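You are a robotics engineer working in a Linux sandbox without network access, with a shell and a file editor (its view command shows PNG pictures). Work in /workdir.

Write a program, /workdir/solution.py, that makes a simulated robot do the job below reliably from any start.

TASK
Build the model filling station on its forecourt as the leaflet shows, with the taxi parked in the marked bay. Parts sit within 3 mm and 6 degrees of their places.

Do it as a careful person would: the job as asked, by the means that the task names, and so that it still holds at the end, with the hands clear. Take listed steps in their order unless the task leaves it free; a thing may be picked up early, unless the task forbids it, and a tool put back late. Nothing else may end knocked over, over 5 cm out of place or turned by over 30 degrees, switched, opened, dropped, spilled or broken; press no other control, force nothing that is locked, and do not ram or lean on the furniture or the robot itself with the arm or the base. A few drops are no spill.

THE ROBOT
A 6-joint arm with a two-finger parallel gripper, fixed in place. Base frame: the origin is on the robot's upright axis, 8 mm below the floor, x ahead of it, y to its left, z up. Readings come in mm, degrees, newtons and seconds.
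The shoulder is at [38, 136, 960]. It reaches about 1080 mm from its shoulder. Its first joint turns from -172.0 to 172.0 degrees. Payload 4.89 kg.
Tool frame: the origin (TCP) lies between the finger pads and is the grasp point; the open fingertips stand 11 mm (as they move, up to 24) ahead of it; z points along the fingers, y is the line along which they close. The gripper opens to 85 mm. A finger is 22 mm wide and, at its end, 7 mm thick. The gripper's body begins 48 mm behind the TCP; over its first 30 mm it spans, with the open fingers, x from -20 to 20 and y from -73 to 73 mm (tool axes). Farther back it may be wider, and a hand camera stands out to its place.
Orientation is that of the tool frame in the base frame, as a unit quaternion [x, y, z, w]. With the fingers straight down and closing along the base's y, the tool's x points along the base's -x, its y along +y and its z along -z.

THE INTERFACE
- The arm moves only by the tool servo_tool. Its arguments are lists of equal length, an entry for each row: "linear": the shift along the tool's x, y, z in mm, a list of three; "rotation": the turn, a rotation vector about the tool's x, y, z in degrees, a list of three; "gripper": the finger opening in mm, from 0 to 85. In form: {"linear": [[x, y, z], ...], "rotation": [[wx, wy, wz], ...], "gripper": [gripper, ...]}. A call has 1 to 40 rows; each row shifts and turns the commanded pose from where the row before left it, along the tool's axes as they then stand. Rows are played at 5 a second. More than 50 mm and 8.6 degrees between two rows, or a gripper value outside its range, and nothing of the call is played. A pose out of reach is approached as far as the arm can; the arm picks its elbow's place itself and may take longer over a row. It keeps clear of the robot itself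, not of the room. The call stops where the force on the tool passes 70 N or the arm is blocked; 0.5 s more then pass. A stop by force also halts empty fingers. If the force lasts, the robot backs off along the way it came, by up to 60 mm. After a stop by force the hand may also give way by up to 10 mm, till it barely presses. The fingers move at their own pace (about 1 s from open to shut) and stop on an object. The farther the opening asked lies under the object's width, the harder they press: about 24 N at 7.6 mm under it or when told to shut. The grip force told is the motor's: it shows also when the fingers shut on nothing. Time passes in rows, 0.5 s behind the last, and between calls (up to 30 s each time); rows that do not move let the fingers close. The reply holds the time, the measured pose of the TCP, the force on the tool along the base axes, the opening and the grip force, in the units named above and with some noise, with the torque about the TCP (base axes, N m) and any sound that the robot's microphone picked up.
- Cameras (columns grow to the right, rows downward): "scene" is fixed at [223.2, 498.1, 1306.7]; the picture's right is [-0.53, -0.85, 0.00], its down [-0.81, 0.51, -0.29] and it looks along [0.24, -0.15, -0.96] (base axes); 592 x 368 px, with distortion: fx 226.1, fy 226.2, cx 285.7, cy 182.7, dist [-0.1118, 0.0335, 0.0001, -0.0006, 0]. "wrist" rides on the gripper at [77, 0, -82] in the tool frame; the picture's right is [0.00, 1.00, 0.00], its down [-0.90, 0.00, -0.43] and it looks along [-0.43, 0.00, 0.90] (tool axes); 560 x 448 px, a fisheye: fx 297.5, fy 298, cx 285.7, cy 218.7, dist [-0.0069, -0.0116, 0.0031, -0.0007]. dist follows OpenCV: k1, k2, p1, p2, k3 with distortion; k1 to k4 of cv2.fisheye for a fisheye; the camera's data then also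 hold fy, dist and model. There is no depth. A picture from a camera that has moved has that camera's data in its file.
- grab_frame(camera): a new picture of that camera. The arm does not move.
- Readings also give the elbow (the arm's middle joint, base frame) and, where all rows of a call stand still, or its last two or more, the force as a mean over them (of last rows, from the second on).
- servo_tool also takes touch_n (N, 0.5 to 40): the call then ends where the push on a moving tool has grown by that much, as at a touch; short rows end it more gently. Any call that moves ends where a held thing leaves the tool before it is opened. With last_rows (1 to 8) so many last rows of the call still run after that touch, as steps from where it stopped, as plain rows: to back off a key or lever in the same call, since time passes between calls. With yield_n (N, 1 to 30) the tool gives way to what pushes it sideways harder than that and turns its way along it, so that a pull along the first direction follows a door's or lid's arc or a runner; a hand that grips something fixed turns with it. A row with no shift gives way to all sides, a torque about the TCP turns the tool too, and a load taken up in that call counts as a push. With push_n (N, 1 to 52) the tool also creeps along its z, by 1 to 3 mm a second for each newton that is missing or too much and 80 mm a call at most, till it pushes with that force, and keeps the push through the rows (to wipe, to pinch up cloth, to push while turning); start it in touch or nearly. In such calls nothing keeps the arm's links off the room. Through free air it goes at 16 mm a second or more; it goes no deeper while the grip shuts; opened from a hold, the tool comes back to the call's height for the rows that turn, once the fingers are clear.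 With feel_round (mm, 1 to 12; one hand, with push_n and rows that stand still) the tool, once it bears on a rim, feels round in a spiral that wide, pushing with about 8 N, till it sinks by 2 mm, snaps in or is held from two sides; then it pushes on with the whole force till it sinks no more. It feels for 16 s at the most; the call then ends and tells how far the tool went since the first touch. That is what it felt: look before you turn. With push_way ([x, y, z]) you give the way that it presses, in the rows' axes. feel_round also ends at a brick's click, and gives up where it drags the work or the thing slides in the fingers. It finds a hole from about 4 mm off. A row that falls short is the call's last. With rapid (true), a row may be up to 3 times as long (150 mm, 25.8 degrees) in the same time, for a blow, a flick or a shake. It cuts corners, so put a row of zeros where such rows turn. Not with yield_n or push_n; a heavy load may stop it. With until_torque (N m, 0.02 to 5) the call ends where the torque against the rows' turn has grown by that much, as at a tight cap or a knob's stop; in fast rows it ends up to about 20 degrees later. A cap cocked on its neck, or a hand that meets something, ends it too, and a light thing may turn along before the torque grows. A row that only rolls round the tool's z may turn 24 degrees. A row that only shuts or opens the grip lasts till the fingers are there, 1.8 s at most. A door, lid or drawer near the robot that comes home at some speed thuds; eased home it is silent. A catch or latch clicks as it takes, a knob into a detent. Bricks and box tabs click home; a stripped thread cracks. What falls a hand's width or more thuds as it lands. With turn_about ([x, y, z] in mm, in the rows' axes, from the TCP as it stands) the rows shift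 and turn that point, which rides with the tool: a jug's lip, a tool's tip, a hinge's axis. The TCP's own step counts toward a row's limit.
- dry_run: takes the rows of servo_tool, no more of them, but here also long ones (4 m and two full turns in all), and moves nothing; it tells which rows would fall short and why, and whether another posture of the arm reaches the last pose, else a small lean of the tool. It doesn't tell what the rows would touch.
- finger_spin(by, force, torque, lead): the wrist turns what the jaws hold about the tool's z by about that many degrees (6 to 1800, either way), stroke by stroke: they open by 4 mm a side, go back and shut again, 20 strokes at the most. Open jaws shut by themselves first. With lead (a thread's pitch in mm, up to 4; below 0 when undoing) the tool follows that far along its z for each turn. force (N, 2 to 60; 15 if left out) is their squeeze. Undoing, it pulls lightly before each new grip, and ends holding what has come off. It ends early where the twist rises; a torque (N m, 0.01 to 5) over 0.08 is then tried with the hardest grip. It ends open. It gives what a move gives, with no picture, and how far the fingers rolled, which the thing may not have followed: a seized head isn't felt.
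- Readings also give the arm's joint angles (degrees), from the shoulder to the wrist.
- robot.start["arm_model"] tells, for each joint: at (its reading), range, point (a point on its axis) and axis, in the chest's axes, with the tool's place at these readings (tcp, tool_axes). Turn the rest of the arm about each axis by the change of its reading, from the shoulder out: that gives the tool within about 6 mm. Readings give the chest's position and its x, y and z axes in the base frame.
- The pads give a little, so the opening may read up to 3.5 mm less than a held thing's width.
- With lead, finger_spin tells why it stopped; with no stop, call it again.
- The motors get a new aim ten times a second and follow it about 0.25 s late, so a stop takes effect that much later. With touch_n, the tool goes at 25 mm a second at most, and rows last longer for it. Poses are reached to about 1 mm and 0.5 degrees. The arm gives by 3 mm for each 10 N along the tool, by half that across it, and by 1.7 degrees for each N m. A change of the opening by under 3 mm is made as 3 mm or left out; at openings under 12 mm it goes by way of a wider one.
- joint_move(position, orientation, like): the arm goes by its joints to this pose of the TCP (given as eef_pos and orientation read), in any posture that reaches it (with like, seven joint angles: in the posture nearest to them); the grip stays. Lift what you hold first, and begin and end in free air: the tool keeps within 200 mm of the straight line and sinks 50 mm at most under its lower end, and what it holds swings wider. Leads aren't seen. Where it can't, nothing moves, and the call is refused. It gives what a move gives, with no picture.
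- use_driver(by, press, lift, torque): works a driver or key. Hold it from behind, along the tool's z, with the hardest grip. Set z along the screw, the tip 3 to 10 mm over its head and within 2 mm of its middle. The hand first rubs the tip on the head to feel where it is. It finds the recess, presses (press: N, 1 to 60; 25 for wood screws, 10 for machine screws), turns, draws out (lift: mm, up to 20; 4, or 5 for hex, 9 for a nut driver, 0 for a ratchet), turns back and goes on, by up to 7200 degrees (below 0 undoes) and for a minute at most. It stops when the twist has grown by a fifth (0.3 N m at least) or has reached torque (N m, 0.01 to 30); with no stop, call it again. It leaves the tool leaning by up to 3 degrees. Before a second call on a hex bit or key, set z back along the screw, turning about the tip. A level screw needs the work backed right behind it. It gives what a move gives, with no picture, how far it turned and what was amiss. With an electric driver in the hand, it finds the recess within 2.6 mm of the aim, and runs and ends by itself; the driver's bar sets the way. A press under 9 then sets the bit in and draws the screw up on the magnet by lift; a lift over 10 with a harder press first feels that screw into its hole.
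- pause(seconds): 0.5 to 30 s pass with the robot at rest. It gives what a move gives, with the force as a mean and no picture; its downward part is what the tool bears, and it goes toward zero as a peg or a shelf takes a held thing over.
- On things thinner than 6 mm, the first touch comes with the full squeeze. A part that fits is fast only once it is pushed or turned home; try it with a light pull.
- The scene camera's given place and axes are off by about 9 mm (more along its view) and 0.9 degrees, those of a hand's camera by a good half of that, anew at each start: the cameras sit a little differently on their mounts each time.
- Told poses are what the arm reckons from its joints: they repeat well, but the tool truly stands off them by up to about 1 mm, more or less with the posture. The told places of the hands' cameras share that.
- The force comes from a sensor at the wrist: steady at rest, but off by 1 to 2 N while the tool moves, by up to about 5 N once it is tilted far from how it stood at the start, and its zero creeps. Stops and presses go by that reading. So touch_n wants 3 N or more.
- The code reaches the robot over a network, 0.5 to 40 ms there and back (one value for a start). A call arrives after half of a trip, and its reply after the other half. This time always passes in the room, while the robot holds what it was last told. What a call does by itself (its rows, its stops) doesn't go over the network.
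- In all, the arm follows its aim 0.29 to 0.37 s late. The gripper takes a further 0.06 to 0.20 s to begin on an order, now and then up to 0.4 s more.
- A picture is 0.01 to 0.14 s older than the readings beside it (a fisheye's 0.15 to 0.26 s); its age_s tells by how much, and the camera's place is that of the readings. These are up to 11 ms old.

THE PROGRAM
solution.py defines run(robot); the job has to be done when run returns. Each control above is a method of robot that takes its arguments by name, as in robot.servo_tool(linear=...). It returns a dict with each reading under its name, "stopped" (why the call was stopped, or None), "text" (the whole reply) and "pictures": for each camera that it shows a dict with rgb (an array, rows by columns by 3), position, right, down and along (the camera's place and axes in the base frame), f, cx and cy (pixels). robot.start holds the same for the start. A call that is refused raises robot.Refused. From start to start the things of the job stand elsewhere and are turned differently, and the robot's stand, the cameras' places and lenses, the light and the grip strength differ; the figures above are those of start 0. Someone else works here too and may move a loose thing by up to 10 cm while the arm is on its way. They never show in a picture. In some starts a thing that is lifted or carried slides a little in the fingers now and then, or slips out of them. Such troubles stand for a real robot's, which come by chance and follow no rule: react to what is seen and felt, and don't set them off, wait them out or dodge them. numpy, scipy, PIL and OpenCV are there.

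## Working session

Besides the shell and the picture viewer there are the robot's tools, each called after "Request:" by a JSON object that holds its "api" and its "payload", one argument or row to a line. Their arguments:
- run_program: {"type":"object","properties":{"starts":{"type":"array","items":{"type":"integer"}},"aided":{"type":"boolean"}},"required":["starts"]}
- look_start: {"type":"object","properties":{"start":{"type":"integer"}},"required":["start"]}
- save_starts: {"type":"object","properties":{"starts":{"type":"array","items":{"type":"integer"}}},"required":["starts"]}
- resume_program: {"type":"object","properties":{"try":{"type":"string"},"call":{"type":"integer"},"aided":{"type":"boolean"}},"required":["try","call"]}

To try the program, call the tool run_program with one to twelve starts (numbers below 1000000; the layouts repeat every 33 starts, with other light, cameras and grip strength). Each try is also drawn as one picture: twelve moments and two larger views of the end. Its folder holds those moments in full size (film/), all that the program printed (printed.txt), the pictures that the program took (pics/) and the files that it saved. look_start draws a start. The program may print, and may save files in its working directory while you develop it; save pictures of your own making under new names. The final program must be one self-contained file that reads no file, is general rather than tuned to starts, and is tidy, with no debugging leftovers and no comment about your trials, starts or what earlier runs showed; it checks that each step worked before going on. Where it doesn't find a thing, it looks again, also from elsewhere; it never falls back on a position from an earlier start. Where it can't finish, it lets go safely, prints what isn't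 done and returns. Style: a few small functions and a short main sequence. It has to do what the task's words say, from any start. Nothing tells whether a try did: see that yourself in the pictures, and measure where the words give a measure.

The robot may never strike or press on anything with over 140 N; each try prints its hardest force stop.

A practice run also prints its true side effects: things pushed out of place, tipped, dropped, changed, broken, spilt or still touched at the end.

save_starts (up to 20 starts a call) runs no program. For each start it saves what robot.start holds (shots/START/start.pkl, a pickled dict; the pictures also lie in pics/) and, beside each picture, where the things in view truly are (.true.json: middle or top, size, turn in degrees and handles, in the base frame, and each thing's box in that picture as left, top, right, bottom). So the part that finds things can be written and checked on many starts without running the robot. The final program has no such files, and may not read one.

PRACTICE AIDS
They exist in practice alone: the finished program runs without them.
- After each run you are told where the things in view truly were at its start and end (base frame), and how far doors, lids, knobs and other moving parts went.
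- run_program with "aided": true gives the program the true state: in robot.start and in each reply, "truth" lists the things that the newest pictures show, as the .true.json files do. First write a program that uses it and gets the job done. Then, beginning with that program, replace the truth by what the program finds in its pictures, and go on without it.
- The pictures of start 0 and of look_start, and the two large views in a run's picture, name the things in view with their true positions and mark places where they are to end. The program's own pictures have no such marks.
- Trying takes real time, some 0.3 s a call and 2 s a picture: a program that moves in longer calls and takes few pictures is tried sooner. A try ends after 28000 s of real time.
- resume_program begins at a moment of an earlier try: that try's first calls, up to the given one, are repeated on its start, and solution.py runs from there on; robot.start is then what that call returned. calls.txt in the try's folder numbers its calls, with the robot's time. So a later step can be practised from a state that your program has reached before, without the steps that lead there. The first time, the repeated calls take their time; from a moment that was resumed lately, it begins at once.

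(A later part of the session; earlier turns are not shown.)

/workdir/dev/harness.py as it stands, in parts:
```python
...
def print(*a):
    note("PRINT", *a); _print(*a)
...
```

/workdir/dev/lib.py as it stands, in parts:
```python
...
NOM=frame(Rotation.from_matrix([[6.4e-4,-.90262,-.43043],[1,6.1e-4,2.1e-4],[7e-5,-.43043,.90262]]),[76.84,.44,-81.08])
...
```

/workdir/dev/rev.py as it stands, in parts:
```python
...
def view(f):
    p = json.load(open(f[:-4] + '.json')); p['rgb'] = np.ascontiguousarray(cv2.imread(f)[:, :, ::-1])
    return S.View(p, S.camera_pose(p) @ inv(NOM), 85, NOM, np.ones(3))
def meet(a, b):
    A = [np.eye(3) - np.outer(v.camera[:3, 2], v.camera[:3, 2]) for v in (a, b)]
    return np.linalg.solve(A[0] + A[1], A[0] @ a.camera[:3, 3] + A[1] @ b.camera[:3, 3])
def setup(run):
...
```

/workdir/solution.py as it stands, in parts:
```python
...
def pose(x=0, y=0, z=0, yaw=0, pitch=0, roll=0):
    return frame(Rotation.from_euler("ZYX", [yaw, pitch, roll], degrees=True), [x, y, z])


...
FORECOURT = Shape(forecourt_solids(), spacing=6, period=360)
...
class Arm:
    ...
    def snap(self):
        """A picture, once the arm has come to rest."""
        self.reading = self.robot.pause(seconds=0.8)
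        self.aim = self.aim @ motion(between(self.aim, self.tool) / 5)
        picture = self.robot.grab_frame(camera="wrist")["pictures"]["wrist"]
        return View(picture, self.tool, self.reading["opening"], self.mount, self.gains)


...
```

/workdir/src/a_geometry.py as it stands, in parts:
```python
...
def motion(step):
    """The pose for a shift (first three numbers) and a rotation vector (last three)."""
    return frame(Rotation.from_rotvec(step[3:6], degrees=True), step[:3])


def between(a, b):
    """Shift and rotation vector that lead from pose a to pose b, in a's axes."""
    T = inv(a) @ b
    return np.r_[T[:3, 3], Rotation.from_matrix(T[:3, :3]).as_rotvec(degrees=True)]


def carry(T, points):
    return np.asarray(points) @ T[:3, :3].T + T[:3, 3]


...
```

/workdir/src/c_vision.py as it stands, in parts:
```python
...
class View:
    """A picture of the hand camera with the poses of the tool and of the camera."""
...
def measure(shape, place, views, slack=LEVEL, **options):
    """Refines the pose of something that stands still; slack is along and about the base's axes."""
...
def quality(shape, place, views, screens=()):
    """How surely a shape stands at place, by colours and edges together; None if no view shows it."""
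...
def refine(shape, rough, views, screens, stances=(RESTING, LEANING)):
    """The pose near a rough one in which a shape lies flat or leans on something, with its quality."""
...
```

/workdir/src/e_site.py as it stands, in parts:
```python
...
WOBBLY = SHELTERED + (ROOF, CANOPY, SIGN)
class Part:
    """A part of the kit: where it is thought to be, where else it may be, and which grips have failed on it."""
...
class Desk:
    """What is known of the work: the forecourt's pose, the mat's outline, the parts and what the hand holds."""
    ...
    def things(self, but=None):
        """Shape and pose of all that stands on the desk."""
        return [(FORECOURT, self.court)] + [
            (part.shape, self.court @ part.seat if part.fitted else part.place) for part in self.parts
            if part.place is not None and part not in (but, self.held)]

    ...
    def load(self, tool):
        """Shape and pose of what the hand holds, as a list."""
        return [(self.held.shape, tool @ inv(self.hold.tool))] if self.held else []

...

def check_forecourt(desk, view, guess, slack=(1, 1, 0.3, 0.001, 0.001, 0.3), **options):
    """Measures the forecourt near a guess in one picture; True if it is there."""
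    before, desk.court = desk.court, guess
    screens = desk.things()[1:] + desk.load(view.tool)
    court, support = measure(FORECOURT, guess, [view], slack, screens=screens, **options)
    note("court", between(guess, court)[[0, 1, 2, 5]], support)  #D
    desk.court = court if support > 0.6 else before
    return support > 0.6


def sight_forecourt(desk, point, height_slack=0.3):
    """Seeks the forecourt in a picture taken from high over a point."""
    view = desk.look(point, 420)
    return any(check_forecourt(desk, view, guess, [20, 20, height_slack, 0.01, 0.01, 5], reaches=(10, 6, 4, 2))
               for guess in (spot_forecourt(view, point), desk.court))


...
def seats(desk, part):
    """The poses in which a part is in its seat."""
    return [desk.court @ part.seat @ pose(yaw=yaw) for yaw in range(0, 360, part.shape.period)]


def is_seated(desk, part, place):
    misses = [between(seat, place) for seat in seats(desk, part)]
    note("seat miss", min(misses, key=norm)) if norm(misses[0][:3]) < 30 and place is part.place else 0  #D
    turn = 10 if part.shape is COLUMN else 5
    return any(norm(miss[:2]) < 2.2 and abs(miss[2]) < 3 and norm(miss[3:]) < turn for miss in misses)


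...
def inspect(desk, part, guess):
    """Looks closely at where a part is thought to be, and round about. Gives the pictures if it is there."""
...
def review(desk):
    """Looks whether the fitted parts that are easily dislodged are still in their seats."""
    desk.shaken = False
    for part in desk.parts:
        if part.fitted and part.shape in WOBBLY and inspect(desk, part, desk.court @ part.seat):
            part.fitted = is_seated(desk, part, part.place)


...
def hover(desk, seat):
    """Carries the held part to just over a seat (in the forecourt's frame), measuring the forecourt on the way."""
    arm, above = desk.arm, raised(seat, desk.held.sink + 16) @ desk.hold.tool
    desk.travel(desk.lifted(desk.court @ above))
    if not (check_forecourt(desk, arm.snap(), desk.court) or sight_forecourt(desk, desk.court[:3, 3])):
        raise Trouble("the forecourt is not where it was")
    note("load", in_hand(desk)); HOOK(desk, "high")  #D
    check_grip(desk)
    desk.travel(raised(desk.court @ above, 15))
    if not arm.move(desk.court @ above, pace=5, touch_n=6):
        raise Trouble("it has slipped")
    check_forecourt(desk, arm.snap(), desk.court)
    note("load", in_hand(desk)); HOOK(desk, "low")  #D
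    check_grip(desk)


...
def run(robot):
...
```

```bash
cd /workdir/dev && cat > rev3.py <<'EOF'
"""the program's own forecourt estimate during the review, from the points at which it aimed the camera"""
from rev import *
def job(run):
    V, court = setup(run)
    W = [S.View(v.picture, v.tool, 85, NOM, v.gains) for v in V]
    out = []
    parts = [e for e in S.LEAFLET if e[1] in S.WOBBLY]
    for first in ([116, 132, 148, 176] if run == '025_start18' else [len(V) - 14]):
        d = [S.carry(inv(court), meet(*W[first + 2*n:first + 2*n + 2])) - S.carry(e[2], e[1].middle) for n, e in enumerate(parts)]
        screens = [(sh, court @ seat) for _, sh, seat, *_ in S.LEAFLET]
        c = court
        for v in V[first - 4:first - 2]:
            v.opening = 38
            c, sup = S.measure(S.FORECOURT, c, [v], (1, 1, .3, .001, .001, .3), screens=screens[:-1])
        pair = [S.measure(S.FORECOURT, c, V[first + 2*n:first + 2*n + 2], (1, 1, .3, .001, .001, .3), screens=screens) for n in range(7)]
        out.append(f"{run} aim at left column {d[3]} hover court at left column {S.between(court @ parts[3][2], c @ parts[3][2])[[0,1,2,5]]} sup {sup:.2f} pair supports {np.array([100*p[1] for p in pair]).round()}")
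    return '\n'.join(out)
if __name__ == '__main__':
    runs = sorted(d.split('/')[-1] for pat in sys.argv[1:] for d in glob.glob('/workdir/runs/' + pat))
    print('\n'.join(Pool(2).map(job, runs)))
EOF
OMP_NUM_THREADS=1 OPENBLAS_NUM_THREADS=1 python3 rev3.py '025_*' '026_*'
```

```text
025_start16 aim at left column [ 0.8 -1.1  2.1] hover court at left column [ 0.2  0.3 -0.3  0. ] sup 0.76 pair supports [89. 66. 66. 72. 69. 85. 84.]
025_start17 aim at left column [-0.5  1.  -0.9] hover court at left column [ 0.  -0.4 -0.3  0.1] sup 0.79 pair supports [88. 69. 64. 74. 69. 89. 89.]
025_start18 aim at left column [-0.1 -0.7  0.3] hover court at left column [-0.1  0.1 -0.3 -0. ] sup 0.74 pair supports [89. 62. 65. 72. 66. 86. 86.]
025_start18 aim at left column [-0.2 -0.  -0.1] hover court at left column [-0.  -0.2 -0.  -0. ] sup 0.88 pair supports [90. 63. 65. 71. 67. 87. 88.]
025_start18 aim at left column [-0.5 -0.1  0.2] hover court at left column [ 0.  -0.2  0.   0. ] sup 0.92 pair supports [89. 63. 65. 71. 67. 87. 85.]
025_start18 aim at left column [ 0.2 -0.1  0.4] hover court at left column [ 0.1  0.   0.  -0. ] sup 0.79 pair supports [91. 63. 65. 72. 69. 87. 85.]
025_start19 aim at left column [-0.5  0.5 -2.3] hover court at left column [-0.5 -0.1 -0.3  0. ] sup 0.75 pair supports [91. 68. 63. 70. 70. 91. 89.]
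025_start20 aim at left column [ 0.5 -0.2  1.4] hover court at left column [0.6 0.1 0.  0. ] sup 0.58 pair supports [87. 71. 67. 71. 72. 88. 91.]
025_start21 aim at left column [-0.7 -0.8  0.3] hover court at left column [-0.6 -0.6 -0.3  0. ] sup 0.87 pair supports [89. 64. 67. 74. 72. 88. 86.]
025_start22 aim at left column [ 0.4 -1.   1.7] hover court at left column [ 0.2  0.4 -0.2  0. ] sup 0.75 pair supports [90. 75. 71. 78. 73. 91. 87.]
025_start23 aim at left column [ 0.1 -0.1 -0.2] hover court at left column [ 0.2  0.2 -0.2  0. ] sup 0.79 pair supports [84. 65. 60. 74. 68. 87. 82.]
025_start24 aim at left column [-0.2  0.  -0.3] hover court at left column [ 0.   0.1 -0.  -0. ] sup 0.64 pair supports [91. 68. 65. 72. 68. 87. 91.]
025_start25 aim at left column [-0.1  0.3 -2.3] hover court at left column [ 0.1 -0.3 -0.   0.1] sup 0.78 pair supports [90. 69. 68. 74. 71. 90. 88.]
026_start26 aim at left column [-0.2 -0.8  1.4] hover court at left column [-0.1 -0.5 -0.1  0. ] sup 0.64 pair supports [90. 70. 67. 73. 69. 88. 83.]
026_start27 aim at left column [-0.6 -0.8 -1.3] hover court at left column [-0.2 -0.  -0.3  0. ] sup 0.75 pair supports [90. 70. 64. 76. 71. 88. 89.]
026_start28 aim at left column [-0.7 -0.4 -1.2] hover court at left column [-1.5 -0.9 -0.3  0.1] sup 0.78 pair supports [88. 62. 61. 72. 65. 85. 89.]
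026_start29 aim at left column [-0.4  0.8 -0.5] hover court at left column [-0.3 -0.5 -0.4  0.1] sup 0.79 pair supports [91. 72. 68. 78. 72. 89. 91.]
026_start30 aim at left column [-0.1 -1.  -0.3] hover court at left column [-0.6 -0.  -0.2  0. ] sup 0.71 pair supports [90. 71. 73. 78. 72. 89. 89.]
026_start31 aim at left column [-1.3 -0.3  1.7] hover court at left column [-0.6 -0.5 -0.3  0.1] sup 0.70 pair supports [86. 76. 69. 78. 72. 88. 85.]
026_start32 aim at left column [-0.4 -1.1  0.5] hover court at left column [-0.2  0.3 -0.4  0. ] sup 0.77 pair supports [91. 72. 69. 79. 71. 90. 89.]
```

```bash
cd /workdir/dev && cat > rev4.py <<'EOF'
from rev import *
V, court = setup('025_start18')
rng = np.random.default_rng(0)
desk = S.Desk.__new__(S.Desk); desk.parts = [S.Part(*e) for e in S.LEAFLET]; desk.origin = court
desk.held = None; desk.mat = np.zeros((0, 3))
p = desk.parts[9]
for i in (122, 130, 138, 146, 154, 162, 182):
    for k in range(4):
        desk.court = court @ S.motion(rng.normal(size=6) * [.3, .3, .3, 0, 0, .05])
        for q in desk.parts: q.fitted, q.place = True, desk.court @ q.seat
        pair = V[i:i + 2]; it = iter(pair * 3); desk.look = lambda *a: next(it)
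        both = [S.refine(p.shape, p.place, pair, desk.things(p), [st]) for st in (S.RESTING, S.LEANING)]
        at = S.quality(p.shape, p.place, pair, desk.things(p))
        ok = S.inspect(desk, p, p.place)
        mis = lambda T: min((S.between(s, T) for s in S.seats(desk, p)), key=lambda m: norm(m[3:]))
        print(i, bool(ok), S.is_seated(desk, p, p.place), mis(p.place), 'at seat %.2f rest %.2f lean %.2f' % (at, both[0][0], both[1][0]), mis(both[1][1]))
EOF
OMP_NUM_THREADS=1 python3 rev4.py
```

```text
122 True True [ 0.5  0.9  0.3 -0.   0.   2.8] at seat 0.43 rest 0.57 lean 0.47 [ 0.5  0.1  0.6 -1.6  0.   3.2]
122 True True [ 0.   0.3  0.8 -0.  -0.   4.9] at seat 0.46 rest 0.54 lean 0.47 [ 0.1 -0.3  1.  -1.6  0.   3.6]
122 True True [ 1.1  0.4  1.2 -0.  -0.   3.4] at seat 0.22 rest 0.55 lean 0.51 [ 1.2  0.1  1.1 -1.6 -0.   0.8]
122 True True [ 0.3  0.3  0.7 -0.  -0.   5. ] at seat 0.43 rest 0.53 lean 0.46 [ 0.4 -0.3  0.9 -1.6  0.   3.7]
130 True True [ 0.4  0.6  0.8 -0.   0.   6.4] at seat 0.41 rest 0.55 lean 0.49 [ 0.4  0.2  1.  -0.9  0.1  0.7]
130 True True [ 0.9  0.7  0.6 -0.   0.   2.8] at seat 0.24 rest 0.58 lean 0.50 [ 0.9  0.4  0.8 -0.9  0.1  2.8]
130 True True [ 0.8  0.8  0.3 -0.   0.   4.2] at seat 0.32 rest 0.57 lean 0.46 [ 0.9  0.4  0.5 -0.5 -0.1 -2.9]
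130 True True [ 0.1  0.6  0.6 -0.   0.   3.8] at seat 0.48 rest 0.59 lean 0.48 [ 0.2  0.2  0.7 -0.8  0.1  5.3]
138 True True [-0.2  0.5  0.3 -0.  -0.   4.6] at seat 0.52 rest 0.54 lean 0.45 [-0.  -0.2  0.6 -1.4 -0.1 -0.5]
138 True True [ 0.8  0.6  0.2 -0.  -0.  -0.5] at seat 0.38 rest 0.56 lean 0.47 [ 0.8 -0.1  0.4 -1.8 -0.   1.9]
138 True True [ 0.5  1.   0.3 -0.  -0.   4.4] at seat 0.40 rest 0.54 lean 0.47 [ 0.6  0.4  0.1 -1.7  0.   2.7]
138 True True [ 0.   0.6  0.1 -0.   0.  -0.7] at seat 0.53 rest 0.55 lean 0.46 [-0.  -0.2  0.3 -1.8  0.   2.6]
146 True True [ 0.1  0.9  0.2 -0.  -0.   4.1] at seat 0.45 rest 0.51 lean 0.45 [ 0.2  0.5  0.1 -0.8 -0.3  4.5]
146 True True [ 0.5 -0.2  0.3 -0.  -0.   4.4] at seat 0.47 rest 0.54 lean 0.47 [ 0.6 -0.5  0.3 -1.1 -0.1  4. ]
146 True True [ 0.8  0.5  0.6 -0.  -0.   3.7] at seat 0.36 rest 0.53 lean 0.47 [ 0.9  0.3  0.2 -1.2 -0.1  3.1]
146 True True [ 0.5  0.2  0.5 -0.  -0.   4.2] at seat 0.45 rest 0.53 lean 0.48 [ 0.6 -0.1  0.5 -1.1 -0.1  3.7]
154 True True [ 0.5  0.7  1.1 -0.  -0.   6.6] at seat 0.40 rest 0.56 lean 0.48 [ 0.5  0.4  1.1 -1.2  0.1  3.4]
154 True True [ 0.6  0.9  0.4 -0.  -0.   4.4] at seat 0.41 rest 0.55 lean 0.43 [ 0.6  0.6  0.4 -1.3  0.2  4. ]
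154 True True [ 1.2  0.5  0.6 -0.  -0.   2.8] at seat 0.20 rest 0.56 lean 0.48 [ 1.3 -0.   0.9 -1.   0.  -1.8]
154 True True [ 0.3  0.8  0.2 -0.  -0.   6.7] at seat 0.43 rest 0.55 lean 0.44 [ 0.3  0.5  0.3 -1.2  0.1  5.2]
162 True True [ 0.3  0.2  0.4 -0.  -0.  -0. ] at seat 0.49 rest 0.55 lean 0.48 [ 0.3 -0.2  0.5 -1.6  0.2  3.6]
162 True True [ 0.9  0.4  0.6 -0.  -0.   2.5] at seat 0.35 rest 0.58 lean 0.51 [ 1.  -0.   0.8 -1.5  0.1  3.1]
162 True True [ 0.4  0.3  0.4 -0.  -0.   4.4] at seat 0.48 rest 0.55 lean 0.49 [ 0.4 -0.2  0.6 -1.5  0.1  3.2]
162 True True [ 1.2  0.2  0.3 -0.  -0.   3.8] at seat 0.21 rest 0.57 lean 0.50 [ 1.3 -0.3  0.5 -1.4  0.1  3.2]
182 True True [ 0.4  0.8  1.2 -0.  -0.   2. ] at seat 0.39 rest 0.59 lean 0.50 [ 0.5  0.3  1.3 -1.4  0.1  4.1]
182 True True [ 0.7  0.4  0.8 -0.  -0.   4.4] at seat 0.42 rest 0.55 lean 0.50 [ 0.7 -0.1  0.9 -1.3  0.   3.9]
182 True True [ 0.4  0.6  0.8 -0.  -0.   0.1] at seat 0.43 rest 0.56 lean 0.48 [ 0.5  0.1  1.  -1.5  0.1  3.7]
182 True True [ 0.7  0.5  0.  -0.  -0.   4.1] at seat 0.39 rest 0.56 lean 0.48 [ 0.8 -0.1  0.3 -1.4  0.   3.9]
```

```bash
cd /workdir && cat build.sh && ls src && cat src/z* | head -90; grep -n "note(" src/[a-e]*.py | head -30
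```

```text
#!/bin/bash
cd /workdir
if [ "$1" = final ]; then cat src/*.py | grep -v '#D$' > solution.py; else cat src/*.py dev/harness.py $1 > solution.py; fi
python3 -c "exec(open('solution.py').read())" && wc -l solution.py
a_geometry.py
b_models.py
c_vision.py
d_arm.py
e_site.py
src/d_arm.py:57:                note("   stop:", self.reading["stopped"], self.reading["contact_force"]) if "as was asked" not in self.reading["stopped"] else 0  #D
src/d_arm.py:80:        note("settled", _, miss)  #D
src/e_site.py:130:    note("court", between(guess, court)[[0, 1, 2, 5]], support)  #D
src/e_site.py:151:            note("calibrated", support, between(arm.mount, mount))  #D
src/e_site.py:201:            note("survey", part.name, np.sort([m for m, _ in found])[::-1][:5], error(desk, part))  #D
src/e_site.py:211:    note("seat miss", min(misses, key=norm)) if norm(misses[0][:3]) < 30 and place is part.place else 0  #D
src/e_site.py:237:            note("   searched", len(spots), mark, np.sort([m for m, _ in found])[::-1][:5])  #D
src/e_site.py:241:        note("inspect", part.name, np.array([mark]), _err(shape, guess))  #D
src/e_site.py:368:    note("last look", mark, error(desk, part))  #D
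src/e_site.py:391:    note("gripped", arm.reading["opening"], arm.reading["finger_force"], arm.reading["contact_force"], between(tool, arm.tool))  #D
src/e_site.py:423:    note("set down", between(tool, desk.arm.tool))  #D
src/e_site.py:441:    note("load", in_hand(desk)); HOOK(desk, "high")  #D
src/e_site.py:447:    note("load", in_hand(desk)); HOOK(desk, "low")  #D
src/e_site.py:467:        note("probe", np.array([x, y]), between(tool(0, x, y), arm.tool), arm.reading["contact_force"], bool(arm.reading["stopped"]))  #D
src/e_site.py:500:    note("plan", final, hold.width, wrist_turn(part.place @ hold.tool), wrist_turn(goal @ hold.tool))  #D
src/e_site.py:563:    note("slid", shift, between(desk.origin, desk.court))  #Dcat: 'src/z*': No such file or directory
```

```bash
cd /workdir && ./build.sh && cat dev/harness.py | head -70
```

```text
1336 solution.py


import pickle, time, traceback
np.set_printoptions(suppress=True, precision=2, linewidth=200)
LOG, NOTES, TRUTH = [], [], {}
NAMES = {'shop counter':COUNTER,'long wall':LONG_WALL,'window wall':WINDOW_WALL,'short wall':SHORT_WALL,'shop roof':ROOF,'pump island':ISLAND,'green pump':GREEN_PUMP,'yellow pump':YELLOW_PUMP,'canopy column':COLUMN,'forecourt canopy':CANOPY,'pole sign':SIGN,'model taxi':TAXI}
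def note(*a):
    NOTES.append(f"[{len(LOG)}] " + " ".join(f"{x:.2f}" if isinstance(x, (float, np.floating)) else " ".join(str(x).split()) for x in a))
def _err(shape, place):
    if place is None: return None
    c = carry(place, shape.middle)
    T = [t for t in TRUTH.get('t') or [] if NAMES.get(t['name']) is shape]
    if not T: return ''
    t = min(T, key=lambda t: norm(c - t['centre']))
    return f"err{np.round(c - t['centre'], 1)} {(bearing(place[:3, 0]) - t['yaw'] - 90 * (t['name'] == 'short wall') + shape.period / 2) % shape.period - shape.period / 2:.1f} mytilt {np.degrees(np.arccos(min(1, place[2, 2]))):.0f} tilt {t['tilt']}"
KEPT = []
def HOOK(desk, where): pass
def keep(desk, part, middle): KEPT.append((len(LOG), part.name, middle, desk.court, desk.origin, desk.mat, desk.arm.mount, desk.arm.gains, [(p.place, p.fitted) for p in desk.parts]))
def error(desk, part): return _err(part.shape, part.place)
def in_hand(desk): return _err(desk.held.shape, desk.arm.tool @ inv(desk.hold.tool))
class Recorder:
    def __init__(s, robot): s.r, s.start, s.Refused = robot, robot.start, robot.Refused
    def __getattr__(s, name):
        def call(**kw):
            r = getattr(s.r, name)(**kw)
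            k = dict(r); k['pictures'] = {c: {a: b for a, b in p.items() if a != 'rgb'} for c, p in (r.get('pictures') or {}).items()}
            LOG.append((name, kw, k))
            if name == 'grab_frame': TRUTH['t'] = r.get('truth')
            return r
        return call
_run, _print = run, print
def print(*a):
    note("PRINT", *a); _print(*a)
def run(robot):
    t = time.process_time()
    try: _run(Recorder(robot))
    except Exception: print(traceback.format_exc()[-900:])
    finally:
        note("cpu", time.process_time() - t)
        if type(robot).__name__ != 'Replay':
            pickle.dump((robot.start, LOG), open('log.pkl', 'wb')); pickle.dump(KEPT, open('kept.pkl', 'wb')); open('notes.txt', 'w').write("\n".join(NOTES) + "\n")
```

Request:
{"api": "run_program", "payload": {
  "starts": [18],
  "aided": true
}}

```text
start 18: the program ran to its end; ended at 991 s after 549 calls; force stops 0; side effects: none; picture: runs/027_start18/film.png
truly, at the start (base frame, mm): model forecourt middle [738.0, 573.0, 780.0], turned -48.0 degrees; shop counter middle [810.0, 226.0, 764.0], turned 133.0 degrees; long wall middle [841.0, 350.0, 780.0], turned -49.0 degrees; window wall middle [796.0, 310.0, 780.0], turned -49.0 degrees; short wall middle [716.0, 280.0, 780.0], turned -49.0 degrees; short wall middle [756.0, 235.0, 780.0], turned -49.0 degrees; shop roof middle [903.0, 234.0, 764.0], turned -49.0 degrees; pump island middle [455.0, 686.0, 757.0], turned -55.0 degrees; green pump middle [401.0, 610.0, 774.0], turned -39.0 degrees; yellow pump middle [350.0, 672.0, 774.0], turned -59.0 degrees; canopy column middle [365.0, 788.0, 789.0], turned -51.0 degrees; canopy column middle [299.0, 734.0, 789.0], turned -51.0 degrees; forecourt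 canopy middle [517.0, 741.0, 762.0], turned -48.0 degrees; pole sign middle [626.0, 815.0, 792.0], turned 160.0 degrees; model taxi middle [765.0, 130.0, 766.0], turned -55.0 degrees
truly, at the end (base frame, mm): model forecourt middle [714.0, 550.0, 780.0], turned -48.0 degrees; shop counter middle [805.0, 527.0, 776.0], turned 132.0 degrees; window wall middle [779.0, 503.0, 792.0], turned -48.0 degrees; short wall middle [770.0, 559.0, 792.0], turned -48.0 degrees; short wall middle [834.0, 488.0, 792.0], turned -48.0 degrees; shop roof middle [802.0, 524.0, 832.0], turned -48.0 degrees; pump island middle [649.0, 588.0, 769.0], turned -48.0 degrees; green pump middle [638.0, 601.0, 795.0], turned -48.0 degrees; yellow pump middle [661.0, 576.0, 795.0], turned -48.0 degrees; canopy column middle [616.0, 626.0, 810.0], turned -56.0 degrees; canopy column middle [683.0, 550.0, 810.0], turned -54.0 degrees; forecourt canopy middle [649.0, 589.0, 857.0], turned -48.0 degrees; pole sign middle [690.0, 677.0, 808.0], turned 132.0 degrees; model taxi middle [724.0, 458.0, 778.0], turned -48.0 degrees
The filling station is built and the taxi is parked.
```

```bash
cd /workdir && ./build.sh final && md5sum solution.py && tail -38 runs/027_start18/notes.txt | grep -v searched | cut -c1-170; python3 - <<'EOF'
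import glob, re, numpy as np
np.set_printoptions(suppress=True, precision=2, linewidth=200)
first, rev = {}, {}
for f in sorted(glob.glob('runs/02[347]_*/notes.txt')):
    L = open(f).read().split('\n'); name = None; taxi = False
    for l in L:
        m = re.match(r'\[\d+\] inspect ([a-z ]+) \[', l)
        if m: name = m.group(1)
        m = re.match(r'\[\d+\] seat miss \[(.*)\]', l)
        if m:
            v = np.array(m.group(1).split(), float)
            (rev if taxi else first).setdefault(name, []).append(v)
            taxi = taxi or name == 'taxi'
for title, D in (('first', first), ('review', rev)):
    for k, M in D.items():
        M = np.array(M); print(title, k, len(M), 'lat', np.sort(np.hypot(M[:,0], M[:,1]))[-4:], 'z', np.sort(abs(M[:,2]))[-2:], 'turn', np.sort(np.linalg.norm(M[:,3:], axis=1))[-3:])
EOF
```

```text
1278 solution.py
7adf942f2d4330abfb1bb68648bd57cc  solution.py
[480] inspect taxi [0.4] err[-0.4 -0.4 -0.9] -0.2 mytilt 0 tilt 0
[480] plan True 38 [-0. -0. 54.78] [ 0. 0. 72.71]
[483] last look 0.48 err[-1.1 -0.3 -0.3] 0.1 mytilt 0 tilt 0
[486] settled 2 [ 0.63 0.25 0.1 -0. -0.26 0. ]
[488] gripped 40.00 25.40 [-0.2, 0.6, 0.1] [-0.2 0.39 1.2 0.1 -0.31 0. ]
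[492] court [-0.5 -0.58 -0.33 0.15] 0.76
[492] load err[-1.1 0.1 -0.6] 0.2 mytilt 0 tilt 0
[496] court [-0.31 0.46 -0.05 -0.06] 0.90
[496] load err[-1. 0.4 -0.6] 0.2 mytilt 0 tilt 0
[497] settled 0 [ 0.26 -0.22 0.94 -0.14 -0.06 -0.07]
[498] probe [0 0] [ 0.07 0.42 -0.96 -0.14 -0.06 -0.07] [-0.1, 0.4, -0.2] True
[506] inspect taxi [0.42] err[-0.2 -0.7 0.1] 0.3 mytilt 0 tilt 0
[506] seat miss [0.45 0.27 1.04 0. 0. 0.05]
[512] inspect roof [0.61] err[-0. -1.2 -0.9] 0.4 mytilt 0 tilt 0
[512] seat miss [ 0.53 0.18 0.5 0. -0. 0.07]
[518] inspect green pump [0.4] err[-0.2 -1.6 -0.7] 1.1 mytilt 0 tilt 0
[518] seat miss [ 0.49 0.23 1. 0. -0. 0.78]
[524] inspect yellow pump [0.35] err[-0.4 -1.6 -0.7] 0.2 mytilt 0 tilt 0
[524] seat miss [ 0.29 0.29 0.98 0. -0. -0.11]
[530] inspect left column [0.58] err[ 0.2 -1.1 -0.7] -4.1 mytilt 0 tilt 0
[530] seat miss [ 1.1 1.41 0.66 -0. -0. 2.6 ]
[536] inspect right column [0.51] err[ 0.5 -0.9 -0.5] 0.4 mytilt 0 tilt 0
[536] seat miss [ 0.37 0.23 0.85 -0. 0. -5.9 ]
[542] inspect canopy [0.61] err[ 0.6 -1.5 -2. ] 0.3 mytilt 0 tilt 0
[542] seat miss [ 0.19 0.95 -0.61 0. -0. 0.02]
[548] inspect pole sign [0.49] err[ 1.2 -1.8 -0.7] -0.3 mytilt 0 tilt 0
[548] seat miss [ 1.26 0.75 0.97 -0. -0. -0.63]
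[549] PRINT The filling station is built and the taxi is parked.
[549] cpu 104.95
first shop counter 25 lat [0.7  0.73 0.83 0.87] z [0.96 0.99] turn [0.4  0.52 0.57]
first window wall 25 lat [0.92 0.95 1.03 1.04] z [1.35 1.45] turn [0.34 0.35 0.35]
first long wall 26 lat [1.46 1.56 1.57 1.73] z [1.63 2.06] turn [0.32 0.35 0.37]
first left short wall 25 lat [0.57 0.61 0.7  0.83] z [0.52 0.52] turn [0.36 0.37 0.45]
first right short wall 26 lat [0.58 0.71 0.8  2.73] z [0.86 1.01] turn [0.33 0.38 0.44]
first roof 25 lat [0.89 0.9  1.52 1.57] z [0.79 0.8 ] turn [0.41 0.45 0.47]
first pump island 25 lat [0.53 0.59 0.59 0.72] z [0.8 1.2] turn [0.47 0.48 0.54]
first green pump 28 lat [0.56 0.65 0.71 0.77] z [1.23 1.49] turn [0.89 0.99 1.6 ]
first yellow pump 28 lat [0.68 0.69 0.74 1.16] z [1.57 1.73] turn [1.18 1.22 1.26]
first left column 28 lat [0.69 0.74 0.79 0.79] z [1.02 1.64] turn [3.47 4.15 4.97]
first right column 27 lat [0.78 0.81 0.88 1.08] z [0.65 0.72] turn [4.13 5.42 6.01]
first canopy 27 lat [0.78 0.79 0.99 1.05] z [1.03 1.05] turn [0.33 0.34 0.37]
first pole sign 26 lat [0.61 0.67 0.78 0.9 ] z [0.9  1.25] turn [0.79 0.86 0.98]
first taxi 25 lat [1.24 1.25 1.31 1.51] z [0.93 1.04] turn [0.44 0.49 0.62]
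review green pump 27 lat [1.41 1.49 1.63 1.72] z [1.07 1.27] turn [3.04 3.15 3.43]
review yellow pump 27 lat [1.15 1.49 1.57 1.67] z [1.31 1.4 ] turn [2.53 2.62 3.02]
review left column 30 lat [2.08 2.28 2.55 2.75] z [1.15 1.32] turn [6.06 6.88 6.97]
review right column 27 lat [1.17 1.29 1.54 1.55] z [1.04 1.28] turn [6.79 6.95 7.35]
review canopy 27 lat [1.25 1.28 1.29 2.48] z [0.96 1.11] turn [0.32 0.41 0.41]
review pole sign 27 lat [1.47 1.69 1.95 2.55] z [0.97 1.  ] turn [0.81 0.97 1.02]
review roof 1 lat [0.56] z [0.5] turn [0.07]
```

```bash
cd /workdir && cp src/e_site.py dev/e_site_v1.py && python3 - <<'EOF'
s = open('src/e_site.py').read()
def sub(a, b):
    global s
    assert s.count(a) == 1, a
    s = s.replace(a, b)
sub('''def check_forecourt(desk, view, guess, slack=(1, 1, 0.3, 0.001, 0.001, 0.3), **options):
    """Measures the forecourt near a guess in one picture; True if it is there."""''',
'''def check_forecourt(desk, views, guess, slack=(1, 1, 0.3, 0.001, 0.001, 0.3), **options):
    """Measures the forecourt near a guess; True if it is there."""''')
sub("desk.things()[1:] + desk.load(view.tool)", "desk.things()[1:] + desk.load(views[-1].tool)")
sub("measure(FORECOURT, guess, [view], slack", "measure(FORECOURT, guess, views, slack")
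sub("any(check_forecourt(desk, view, guess,", "any(check_forecourt(desk, [view], guess,")
sub("if not (check_forecourt(desk, arm.snap(), desk.court)", "if not (check_forecourt(desk, [arm.snap()], desk.court)")
sub("    check_forecourt(desk, arm.snap(), desk.court)\n", "    check_forecourt(desk, [arm.snap()], desk.court)\n")
sub('''        if part.fitted and part.shape in WOBBLY and inspect(desk, part, desk.court @ part.seat):
''', '''        if part.fitted and part.shape in WOBBLY and (views := inspect(desk, part, desk.court @ part.seat)):
            check_forecourt(desk, views, desk.court)
''')
open('src/e_site.py', 'w').write(s)
EOF
./build.sh final; diff dev/final_v1.py solution.py; grep -n "check_forecourt" solution.py
cd dev && cat > rev5.py <<'EOF'
"""the review, old and new, from a forecourt estimate that is turned a little about the bay"""
from rev import *
def job(run):
    V, court = setup(run)
    rng = np.random.default_rng(int(run[-2:]))
    bay = S.pose(75, -54); wrong = court @ bay @ S.pose(*rng.normal(size=2) * .5, 0, rng.choice([-.5, .5])) @ inv(bay)
    desk = S.Desk.__new__(S.Desk); desk.parts = [S.Part(*e) for e in S.LEAFLET]; desk.court = wrong; desk.origin = court
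    desk.held = None; desk.mat = np.zeros((0, 3))
    for p in desk.parts: p.fitted, p.place = True, wrong @ p.seat
    it = iter(V[-14:]); desk.look = lambda *a: next(it)
    out, real = [], S.is_seated
    def spy(desk, p, place):
        miss = lambda c: min((S.between(c @ p.seat @ S.pose(yaw=y), place) for y in range(0, 360, p.shape.period)), key=lambda m: norm(m[3:]))
        out.append((run, p.name, miss(wrong), miss(desk.court), S.between(court, desk.court))); return real(desk, p, place)
    S.is_seated = spy; S.review(desk); S.is_seated = real
    return out
if __name__ == '__main__':
    runs = sorted(d.split('/')[-1] for pat in sys.argv[1:] for d in glob.glob('/workdir/runs/' + pat))
    R = sum(Pool(2).map(job, runs), [])
    for name in dict.fromkeys(r[1] for r in R):
        A, B, C = (np.array([r[k] for r in R if r[1] == name]) for k in (2, 3, 4))
        print(name, len(A), 'old', np.sort(norm(A[:, :2], axis=1))[-3:], 'new', np.sort(norm(B[:, :2], axis=1))[-3:], 'z', abs(B[:, 2]).max().round(1), 'turn', norm(B[:, 3:], axis=1).max().round(1), 'court', abs(C).max(0)[[0, 1, 2, 5]])
EOF
OMP_NUM_THREADS=1 OPENBLAS_NUM_THREADS=1 python3 rev5.py '025_*' '026_*'
```

```text
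1279 solution.py
821,822c821,822
< def check_forecourt(desk, view, guess, slack=(1, 1, 0.3, 0.001, 0.001, 0.3), **options):
<     """Measures the forecourt near a guess in one picture; True if it is there."""
---
> def check_forecourt(desk, views, guess, slack=(1, 1, 0.3, 0.001, 0.001, 0.3), **options):
>     """Measures the forecourt near a guess; True if it is there."""
824,825c824,825
<     screens = desk.things()[1:] + desk.load(view.tool)
<     court, support = measure(FORECOURT, guess, [view], slack, screens=screens, **options)
---
>     screens = desk.things()[1:] + desk.load(views[-1].tool)
>     court, support = measure(FORECOURT, guess, views, slack, screens=screens, **options)
833c833
<     return any(check_forecourt(desk, view, guess, [20, 20, height_slack, 0.01, 0.01, 5], reaches=(10, 6, 4, 2))
---
>     return any(check_forecourt(desk, [view], guess, [20, 20, height_slack, 0.01, 0.01, 5], reaches=(10, 6, 4, 2))
954c954,955
<         if part.fitted and part.shape in WOBBLY and inspect(desk, part, desk.court @ part.seat):
---
>         if part.fitted and part.shape in WOBBLY and (views := inspect(desk, part, desk.court @ part.seat)):
>             check_forecourt(desk, views, desk.court)
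1125c1126
<     if not (check_forecourt(desk, arm.snap(), desk.court) or sight_forecourt(desk, desk.court[:3, 3])):
---
>     if not (check_forecourt(desk, [arm.snap()], desk.court) or sight_forecourt(desk, desk.court[:3, 3])):
1131c1132
<     check_forecourt(desk, arm.snap(), desk.court)
---
>     check_forecourt(desk, [arm.snap()], desk.court)
821:def check_forecourt(desk, views, guess, slack=(1, 1, 0.3, 0.001, 0.001, 0.3), **options):
833:    return any(check_forecourt(desk, [view], guess, [20, 20, height_slack, 0.01, 0.01, 5], reaches=(10, 6, 4, 2))
955:            check_forecourt(desk, views, desk.court)
1126:    if not (check_forecourt(desk, [arm.snap()], desk.court) or sight_forecourt(desk, desk.court[:3, 3])):
1132:    check_forecourt(desk, [arm.snap()], desk.court)
roof 34 old [1.7 2.1 2.1] new [1.7 2.  2.1] z 0.9 turn 0.9 court [1.3 1.4 0.3 0.5]
green pump 34 old [2.2 2.3 2.3] new [1.1 1.2 1.3] z 0.9 turn 3.2 court [0.5 0.7 0.3 0.1]
yellow pump 34 old [2.2 2.3 2.3] new [0.6 0.9 0.9] z 0.7 turn 2.5 court [0.5 0.7 0.4 0.1]
left column 34 old [2.4 3.3 3.3] new [0.8 0.8 0.9] z 1.1 turn 5.3 court [0.4 0.8 0.4 0.1]
right column 34 old [1.8 1.8 1.8] new [0.9 1.  1.1] z 1.3 turn 7.5 court [0.5 0.8 0.5 0.1]
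canopy 34 old [2.3 2.8 2.8] new [0.8 0.9 1.2] z 1.1 turn 0.4 court [0.5 0.5 0.5 0.1]
pole sign 34 old [2.7 2.8 2.8] new [0.6 0.6 0.7] z 0.9 turn 1.1 court [0.3 0.7 0.5 0.1]
```

```bash
cd /workdir/dev && cat > rev6.py <<'EOF'
from rev5 import *
S.WOBBLY = (S.ROOF,)
if __name__ == '__main__':
    runs = sorted(d.split('/')[-1] for pat in sys.argv[1:] for d in glob.glob('/workdir/runs/' + pat))
    for out in Pool(2).map(job, runs): print(out[-1][0], out[-1][3])
EOF
OMP_NUM_THREADS=1 OPENBLAS_NUM_THREADS=1 python3 rev6.py '025_*' '026_*'; ls /workdir/runs | sed 's/.*start//' | sort -n | uniq | tr '\n' ' '; ls /workdir/shots | sort -n | tr '\n' ' '
```

```text
025_start16 [-0.  -0.4 -0.1  0.  -0.  -0.5]
025_start17 [ 0.5  0.1 -0.2  0.  -0.  -0.8]
025_start18 [-0.1  0.9 -0.3  0.  -0.  -0.1]
025_start19 [ 0.2  2.  -0.7  0.  -0.   0.2]
025_start20 [ 0.1 -0.1  0.3  0.   0.  -0.3]
025_start21 [-0.1  1.2 -0.4  0.  -0.   0.1]
025_start22 [ 0.4 -0.1  0.2  0.  -0.  -0.2]
025_start23 [ 0.5  0.2 -0.2  0.   0.  -0.2]
025_start24 [ 0.1 -0.1  0.1  0.   0.   0.3]
025_start25 [ 0.5  0.5  0.4  0.  -0.  -0.5]
026_start26 [ 0.2 -0.7  0.3  0.  -0.  -0.2]
026_start27 [ 0.2  0.7  0.2  0.  -0.   0.1]
026_start28 [-0.4  0.2  0.2  0.  -0.  -0. ]
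026_start29 [-0.4  0.1  0.1  0.   0.  -0.3]
026_start30 [ 0.4  0.9  0.2  0.  -0.   0.2]
026_start31 [-0.4  0.6 -0.   0.  -0.  -0.3]
026_start32 [ 0.7  0.5  0.2  0.  -0.  -0.1]
0 1 2 3 5 6 8 9 11 12 14 16 17 18 19 20 21 22 23 24 25 26 27 28 29 30 31 32 35 37 39 40 42 43 46 47 48 66 67 68 70 71 72 75 77 79 80 99 100 102 104 106 107 108 109 110 111 112 114 132 133 134 136 137 138 141 165 166 167 169 170 174 198 199 200 201 202 203 204 205 206 207 208 209 210 211 212 213 234 237 238 239 241 242 243 246 264 265 266 268 269 272 273 275 277 278 301 302 0 1 2 3 4 5 6 7 8 9 10 11 12 13 14 15 
```

```bash
cd /workdir && python3 -c "
import cv2
im=cv2.imread('runs/025_start19/film.png')[600:]
cv2.imwrite('dev/end19.png',cv2.resize(im,None,fx=1.4,fy=1.4,interpolation=cv2.INTER_CUBIC))"; grep -h -A1 "inspect roof" runs/0{17,23,24}_*/notes.txt | grep -B1 "seat miss" | grep -v '^--' | paste - - | sed 's/mytilt.*seat/seat/' | cut -c1-120 | awk 'NR<=40'
```

```text
[243] inspect roof [0.64] err[-0. 0.7 1. ] 0.1 seat miss [ 0.56 0.15 0.48 -0. 0. -0.07]
[266] inspect roof [0.66] err[ 0.1 -0.2 -0.2] 0.6 seat miss [-0.16 0.13 0.12 -0. -0. 0.43]
[253] inspect roof [0.6] err[ 0.6 -1. 1.5] 0.5 seat miss [-0.47 0.72 0.47 -0. 0. 0.24]
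[256] inspect roof [0.7] err[-0.3 0.2 -0.3] -0.1 seat miss [-0.03 -0.43 -0.07 -0. -0. -0.13]
[384] inspect roof [0.66] err[-1.3 1.3 -0.3] 0.3 seat miss [-0.21 -0.52 0.06 -0. 0. 0.24]
[244] inspect roof [0.7] err[-0.5 0.1 -0.7] 0.8 seat miss [-0.13 -0.28 0.06 -0. 0. 0.21]
[259] inspect roof [0.67] err[ 0.7 -1.2 -0.4] 0.1 seat miss [ 0.03 0.26 0.15 -0. -0. 0.11]
[254] inspect roof [0.59] err[ 0.8 -0.2 1.1] 0.3 seat miss [-0.25 -0.33 0.11 -0. -0. 0.1 ]
[241] inspect roof [0.66] err[ 0.5 0.5 -1.6] -0.4 seat miss [ 0.24 -0.53 -0.4 -0. 0. -0.16]
[255] inspect roof [0.65] err[ 1.1 -0.1 2.1] 0.2 seat miss [ 0.3 -0.49 0.84 -0. -0. -0.22]
[243] inspect roof [0.57] err[-0.3 -0.1 -0.1] -0.2 seat miss [-0.21 -0.38 0.35 -0. -0. 0.32]
[248] inspect roof [0.64] err[-0.3 0.2 -0.2] 0.5 seat miss [-0.62 -0.3 -0.12 -0. 0. 0.59]
[271] inspect roof [0.65] err[-0.4 1.3 0.9] 0.1 seat miss [-0.22 0.6 0.24 0. -0. 0.33]
[276] inspect roof [0.69] err[-0.3 1.1 1.8] 0.7 seat miss [-0.34 -0.45 0.41 -0. 0. 0.35]
[246] inspect roof [0.6] err[-0.4 -0.2 -1.6] 0.9 seat miss [-0.56 -0.47 -0.05 0. -0. 0.4 ]
[247] inspect roof [0.76] err[-0.6 0.1 -1.2] 0.1 seat miss [-0.53 -0.21 -0.2 -0. 0. 0.26]
[291] inspect roof [0.7] err[ 0.4 -0. 1. ] -0.1 seat miss [-0.03 -0.1 0.39 -0. 0. 0.26]
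[259] inspect roof [0.68] err[-0.4 -0.9 -1.6] -0.1 seat miss [ 0.03 0.44 -0.17 -0. 0. -0.39]
[249] inspect roof [0.66] err[0.1 0.6 0.2] 0.0 seat miss [-0.21 -0.22 0.36 -0. -0. -0.13]
[283] inspect roof [0.7] err[-0.2 0.1 2. ] 0.3 seat miss [-0.49 0.01 0.57 -0. -0. 0.31]
[273] inspect roof [0.64] err[-0.4 -0.5 0.2] 0.6 seat miss [-0.1 -0.5 -0.13 -0. 0. 0.16]
[248] inspect roof [0.64] err[-0.1 -0.3 0.6] 0.5 seat miss [-0.23 -0.43 0.04 -0. 0. 0.16]
[254] inspect roof [0.62] err[-0.4 0.6 -0.2] -0.4 seat miss [-0.85 0.26 -0.22 0. -0. -0.13]
[248] inspect roof [0.73] err[-0.3 0.5 -0.2] -0.1 seat miss [-0.5 -0.54 0.31 -0. 0. 0. ]
[235] inspect roof [0.66] err[-0.4 0. -0.6] -0.1 seat miss [-0.04 -0.64 -0.19 -0. 0. -0.21]
[269] inspect roof [0.58] err[ 0.2 -0.2 -1.3] 0.5 seat miss [-0.55 -0.38 -0.13 -0. 0. 0.45]
[251] inspect roof [0.61] err[ 0.5 0.2 -0.1] -0.3 seat miss [ 0.03 0.03 0.37 -0. 0. -0.05]
[237] inspect roof [0.55] err[-0.2 0.1 1.6] -0.4 seat miss [-0.12 0.6 0.79 -0. 0. -0.13]
[328] inspect roof [0.62] err[ 0.9 -1. -2.1] 0.5 seat miss [-0.67 -0.6 -0.38 -0. 0. 0.15]
[249] inspect roof [0.6] err[ 0.1 0.4 -0.1] -0.2 seat miss [-0.11 -0.69 -0.03 -0. 0. 0.08]
[265] inspect roof [0.65] err[ 0.1 0.7 -0.2] 0.5 seat miss [ 0.03 -0.2 -0.15 -0. 0. 0.41]
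[249] inspect roof [0.65] err[-0.2 -0.1 -1.1] -0.4 seat miss [ 0.19 -0.14 -0.08 -0. 0. 0.05]
[250] inspect roof [0.59] err[0.8 0.1 2.1] -0.1 seat miss [-0.25 -0.03 0.8 -0. -0. -0.13]
[261] inspect roof [0.62] err[-0.5 0.4 0.5] 0.3 seat miss [-1.2 1.02 -0.26 0. -0. -0.1 ]
[340] inspect roof [0.62] err[-0.1 0.4 0. ] 0.6 seat miss [-1.02 -1.13 0.57 -0. 0. 0.32]
[283] inspect roof [0.71] err[0.1 0.9 2. ] 0.4 seat miss [ 0.15 -0.02 0.18 -0. 0. 0.13]
```

View /workdir/dev/end19.png

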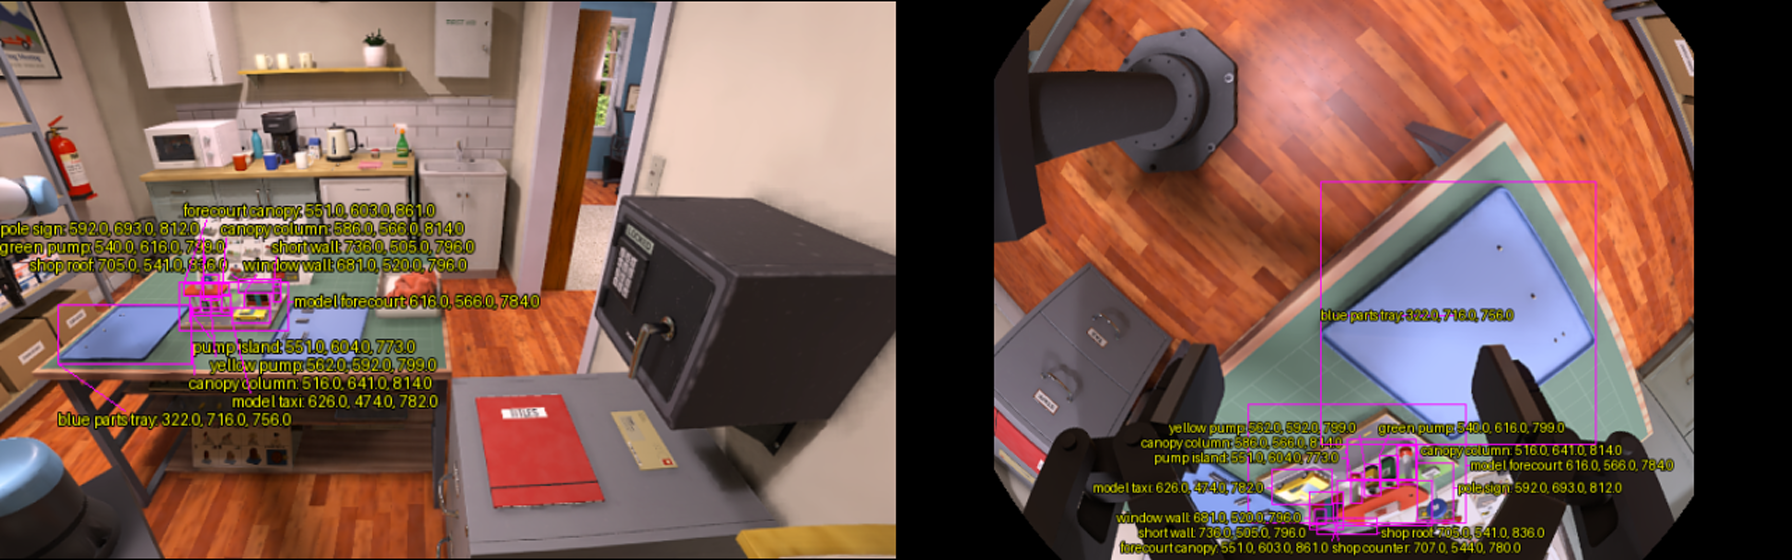

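```bash
cd /workdir && python3 - <<'EOF'
s = open('src/e_site.py').read()
def sub(a, b):
    global s
    assert s.count(a) == 1, a
    s = s.replace(a, b)
sub("def is_seated(desk, part, place):", "def is_seated(desk, part, place, play=2.2):")
sub("norm(miss[:2]) < 2.2 and", "norm(miss[:2]) < play and")
sub('''            check_forecourt(desk, views, desk.court)
            part.fitted = is_seated(desk, part, part.place)
''', '''            check_forecourt(desk, views, desk.court)
            part.fitted = is_seated(desk, part, part.place, play=3)
''')
open('src/e_site.py', 'w').write(s)
EOF
./build.sh final; cp solution.py dev/final_v2.py; md5sum solution.py; awk 'length>120' solution.py | wc -l; grep -n "truth\|open(\|pickle\|note(\|#D" solution.py; sed -n '/^def is_seated/,/^def surr/p;/^def review/,/^# ---/p' solution.py
```

```text
1279 solution.py
98e1d36a001693ab50bec8c90f9beda4  solution.py
0
def is_seated(desk, part, place, play=2.2):
    misses = [between(seat, place) for seat in seats(desk, part)]
    turn = 10 if part.shape is COLUMN else 5
    return any(norm(miss[:2]) < play and abs(miss[2]) < 3 and norm(miss[3:]) < turn for miss in misses)


def surroundings(desk, part, guess):
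def review(desk):
    """Looks whether the fitted parts that are easily dislodged are still in their seats."""
    desk.shaken = False
    for part in desk.parts:
        if part.fitted and part.shape in WOBBLY and (views := inspect(desk, part, desk.court @ part.seat)):
            check_forecourt(desk, views, desk.court)
            part.fitted = is_seated(desk, part, part.place, play=3)


# ---------------------------------------------------------------- planning holds
```

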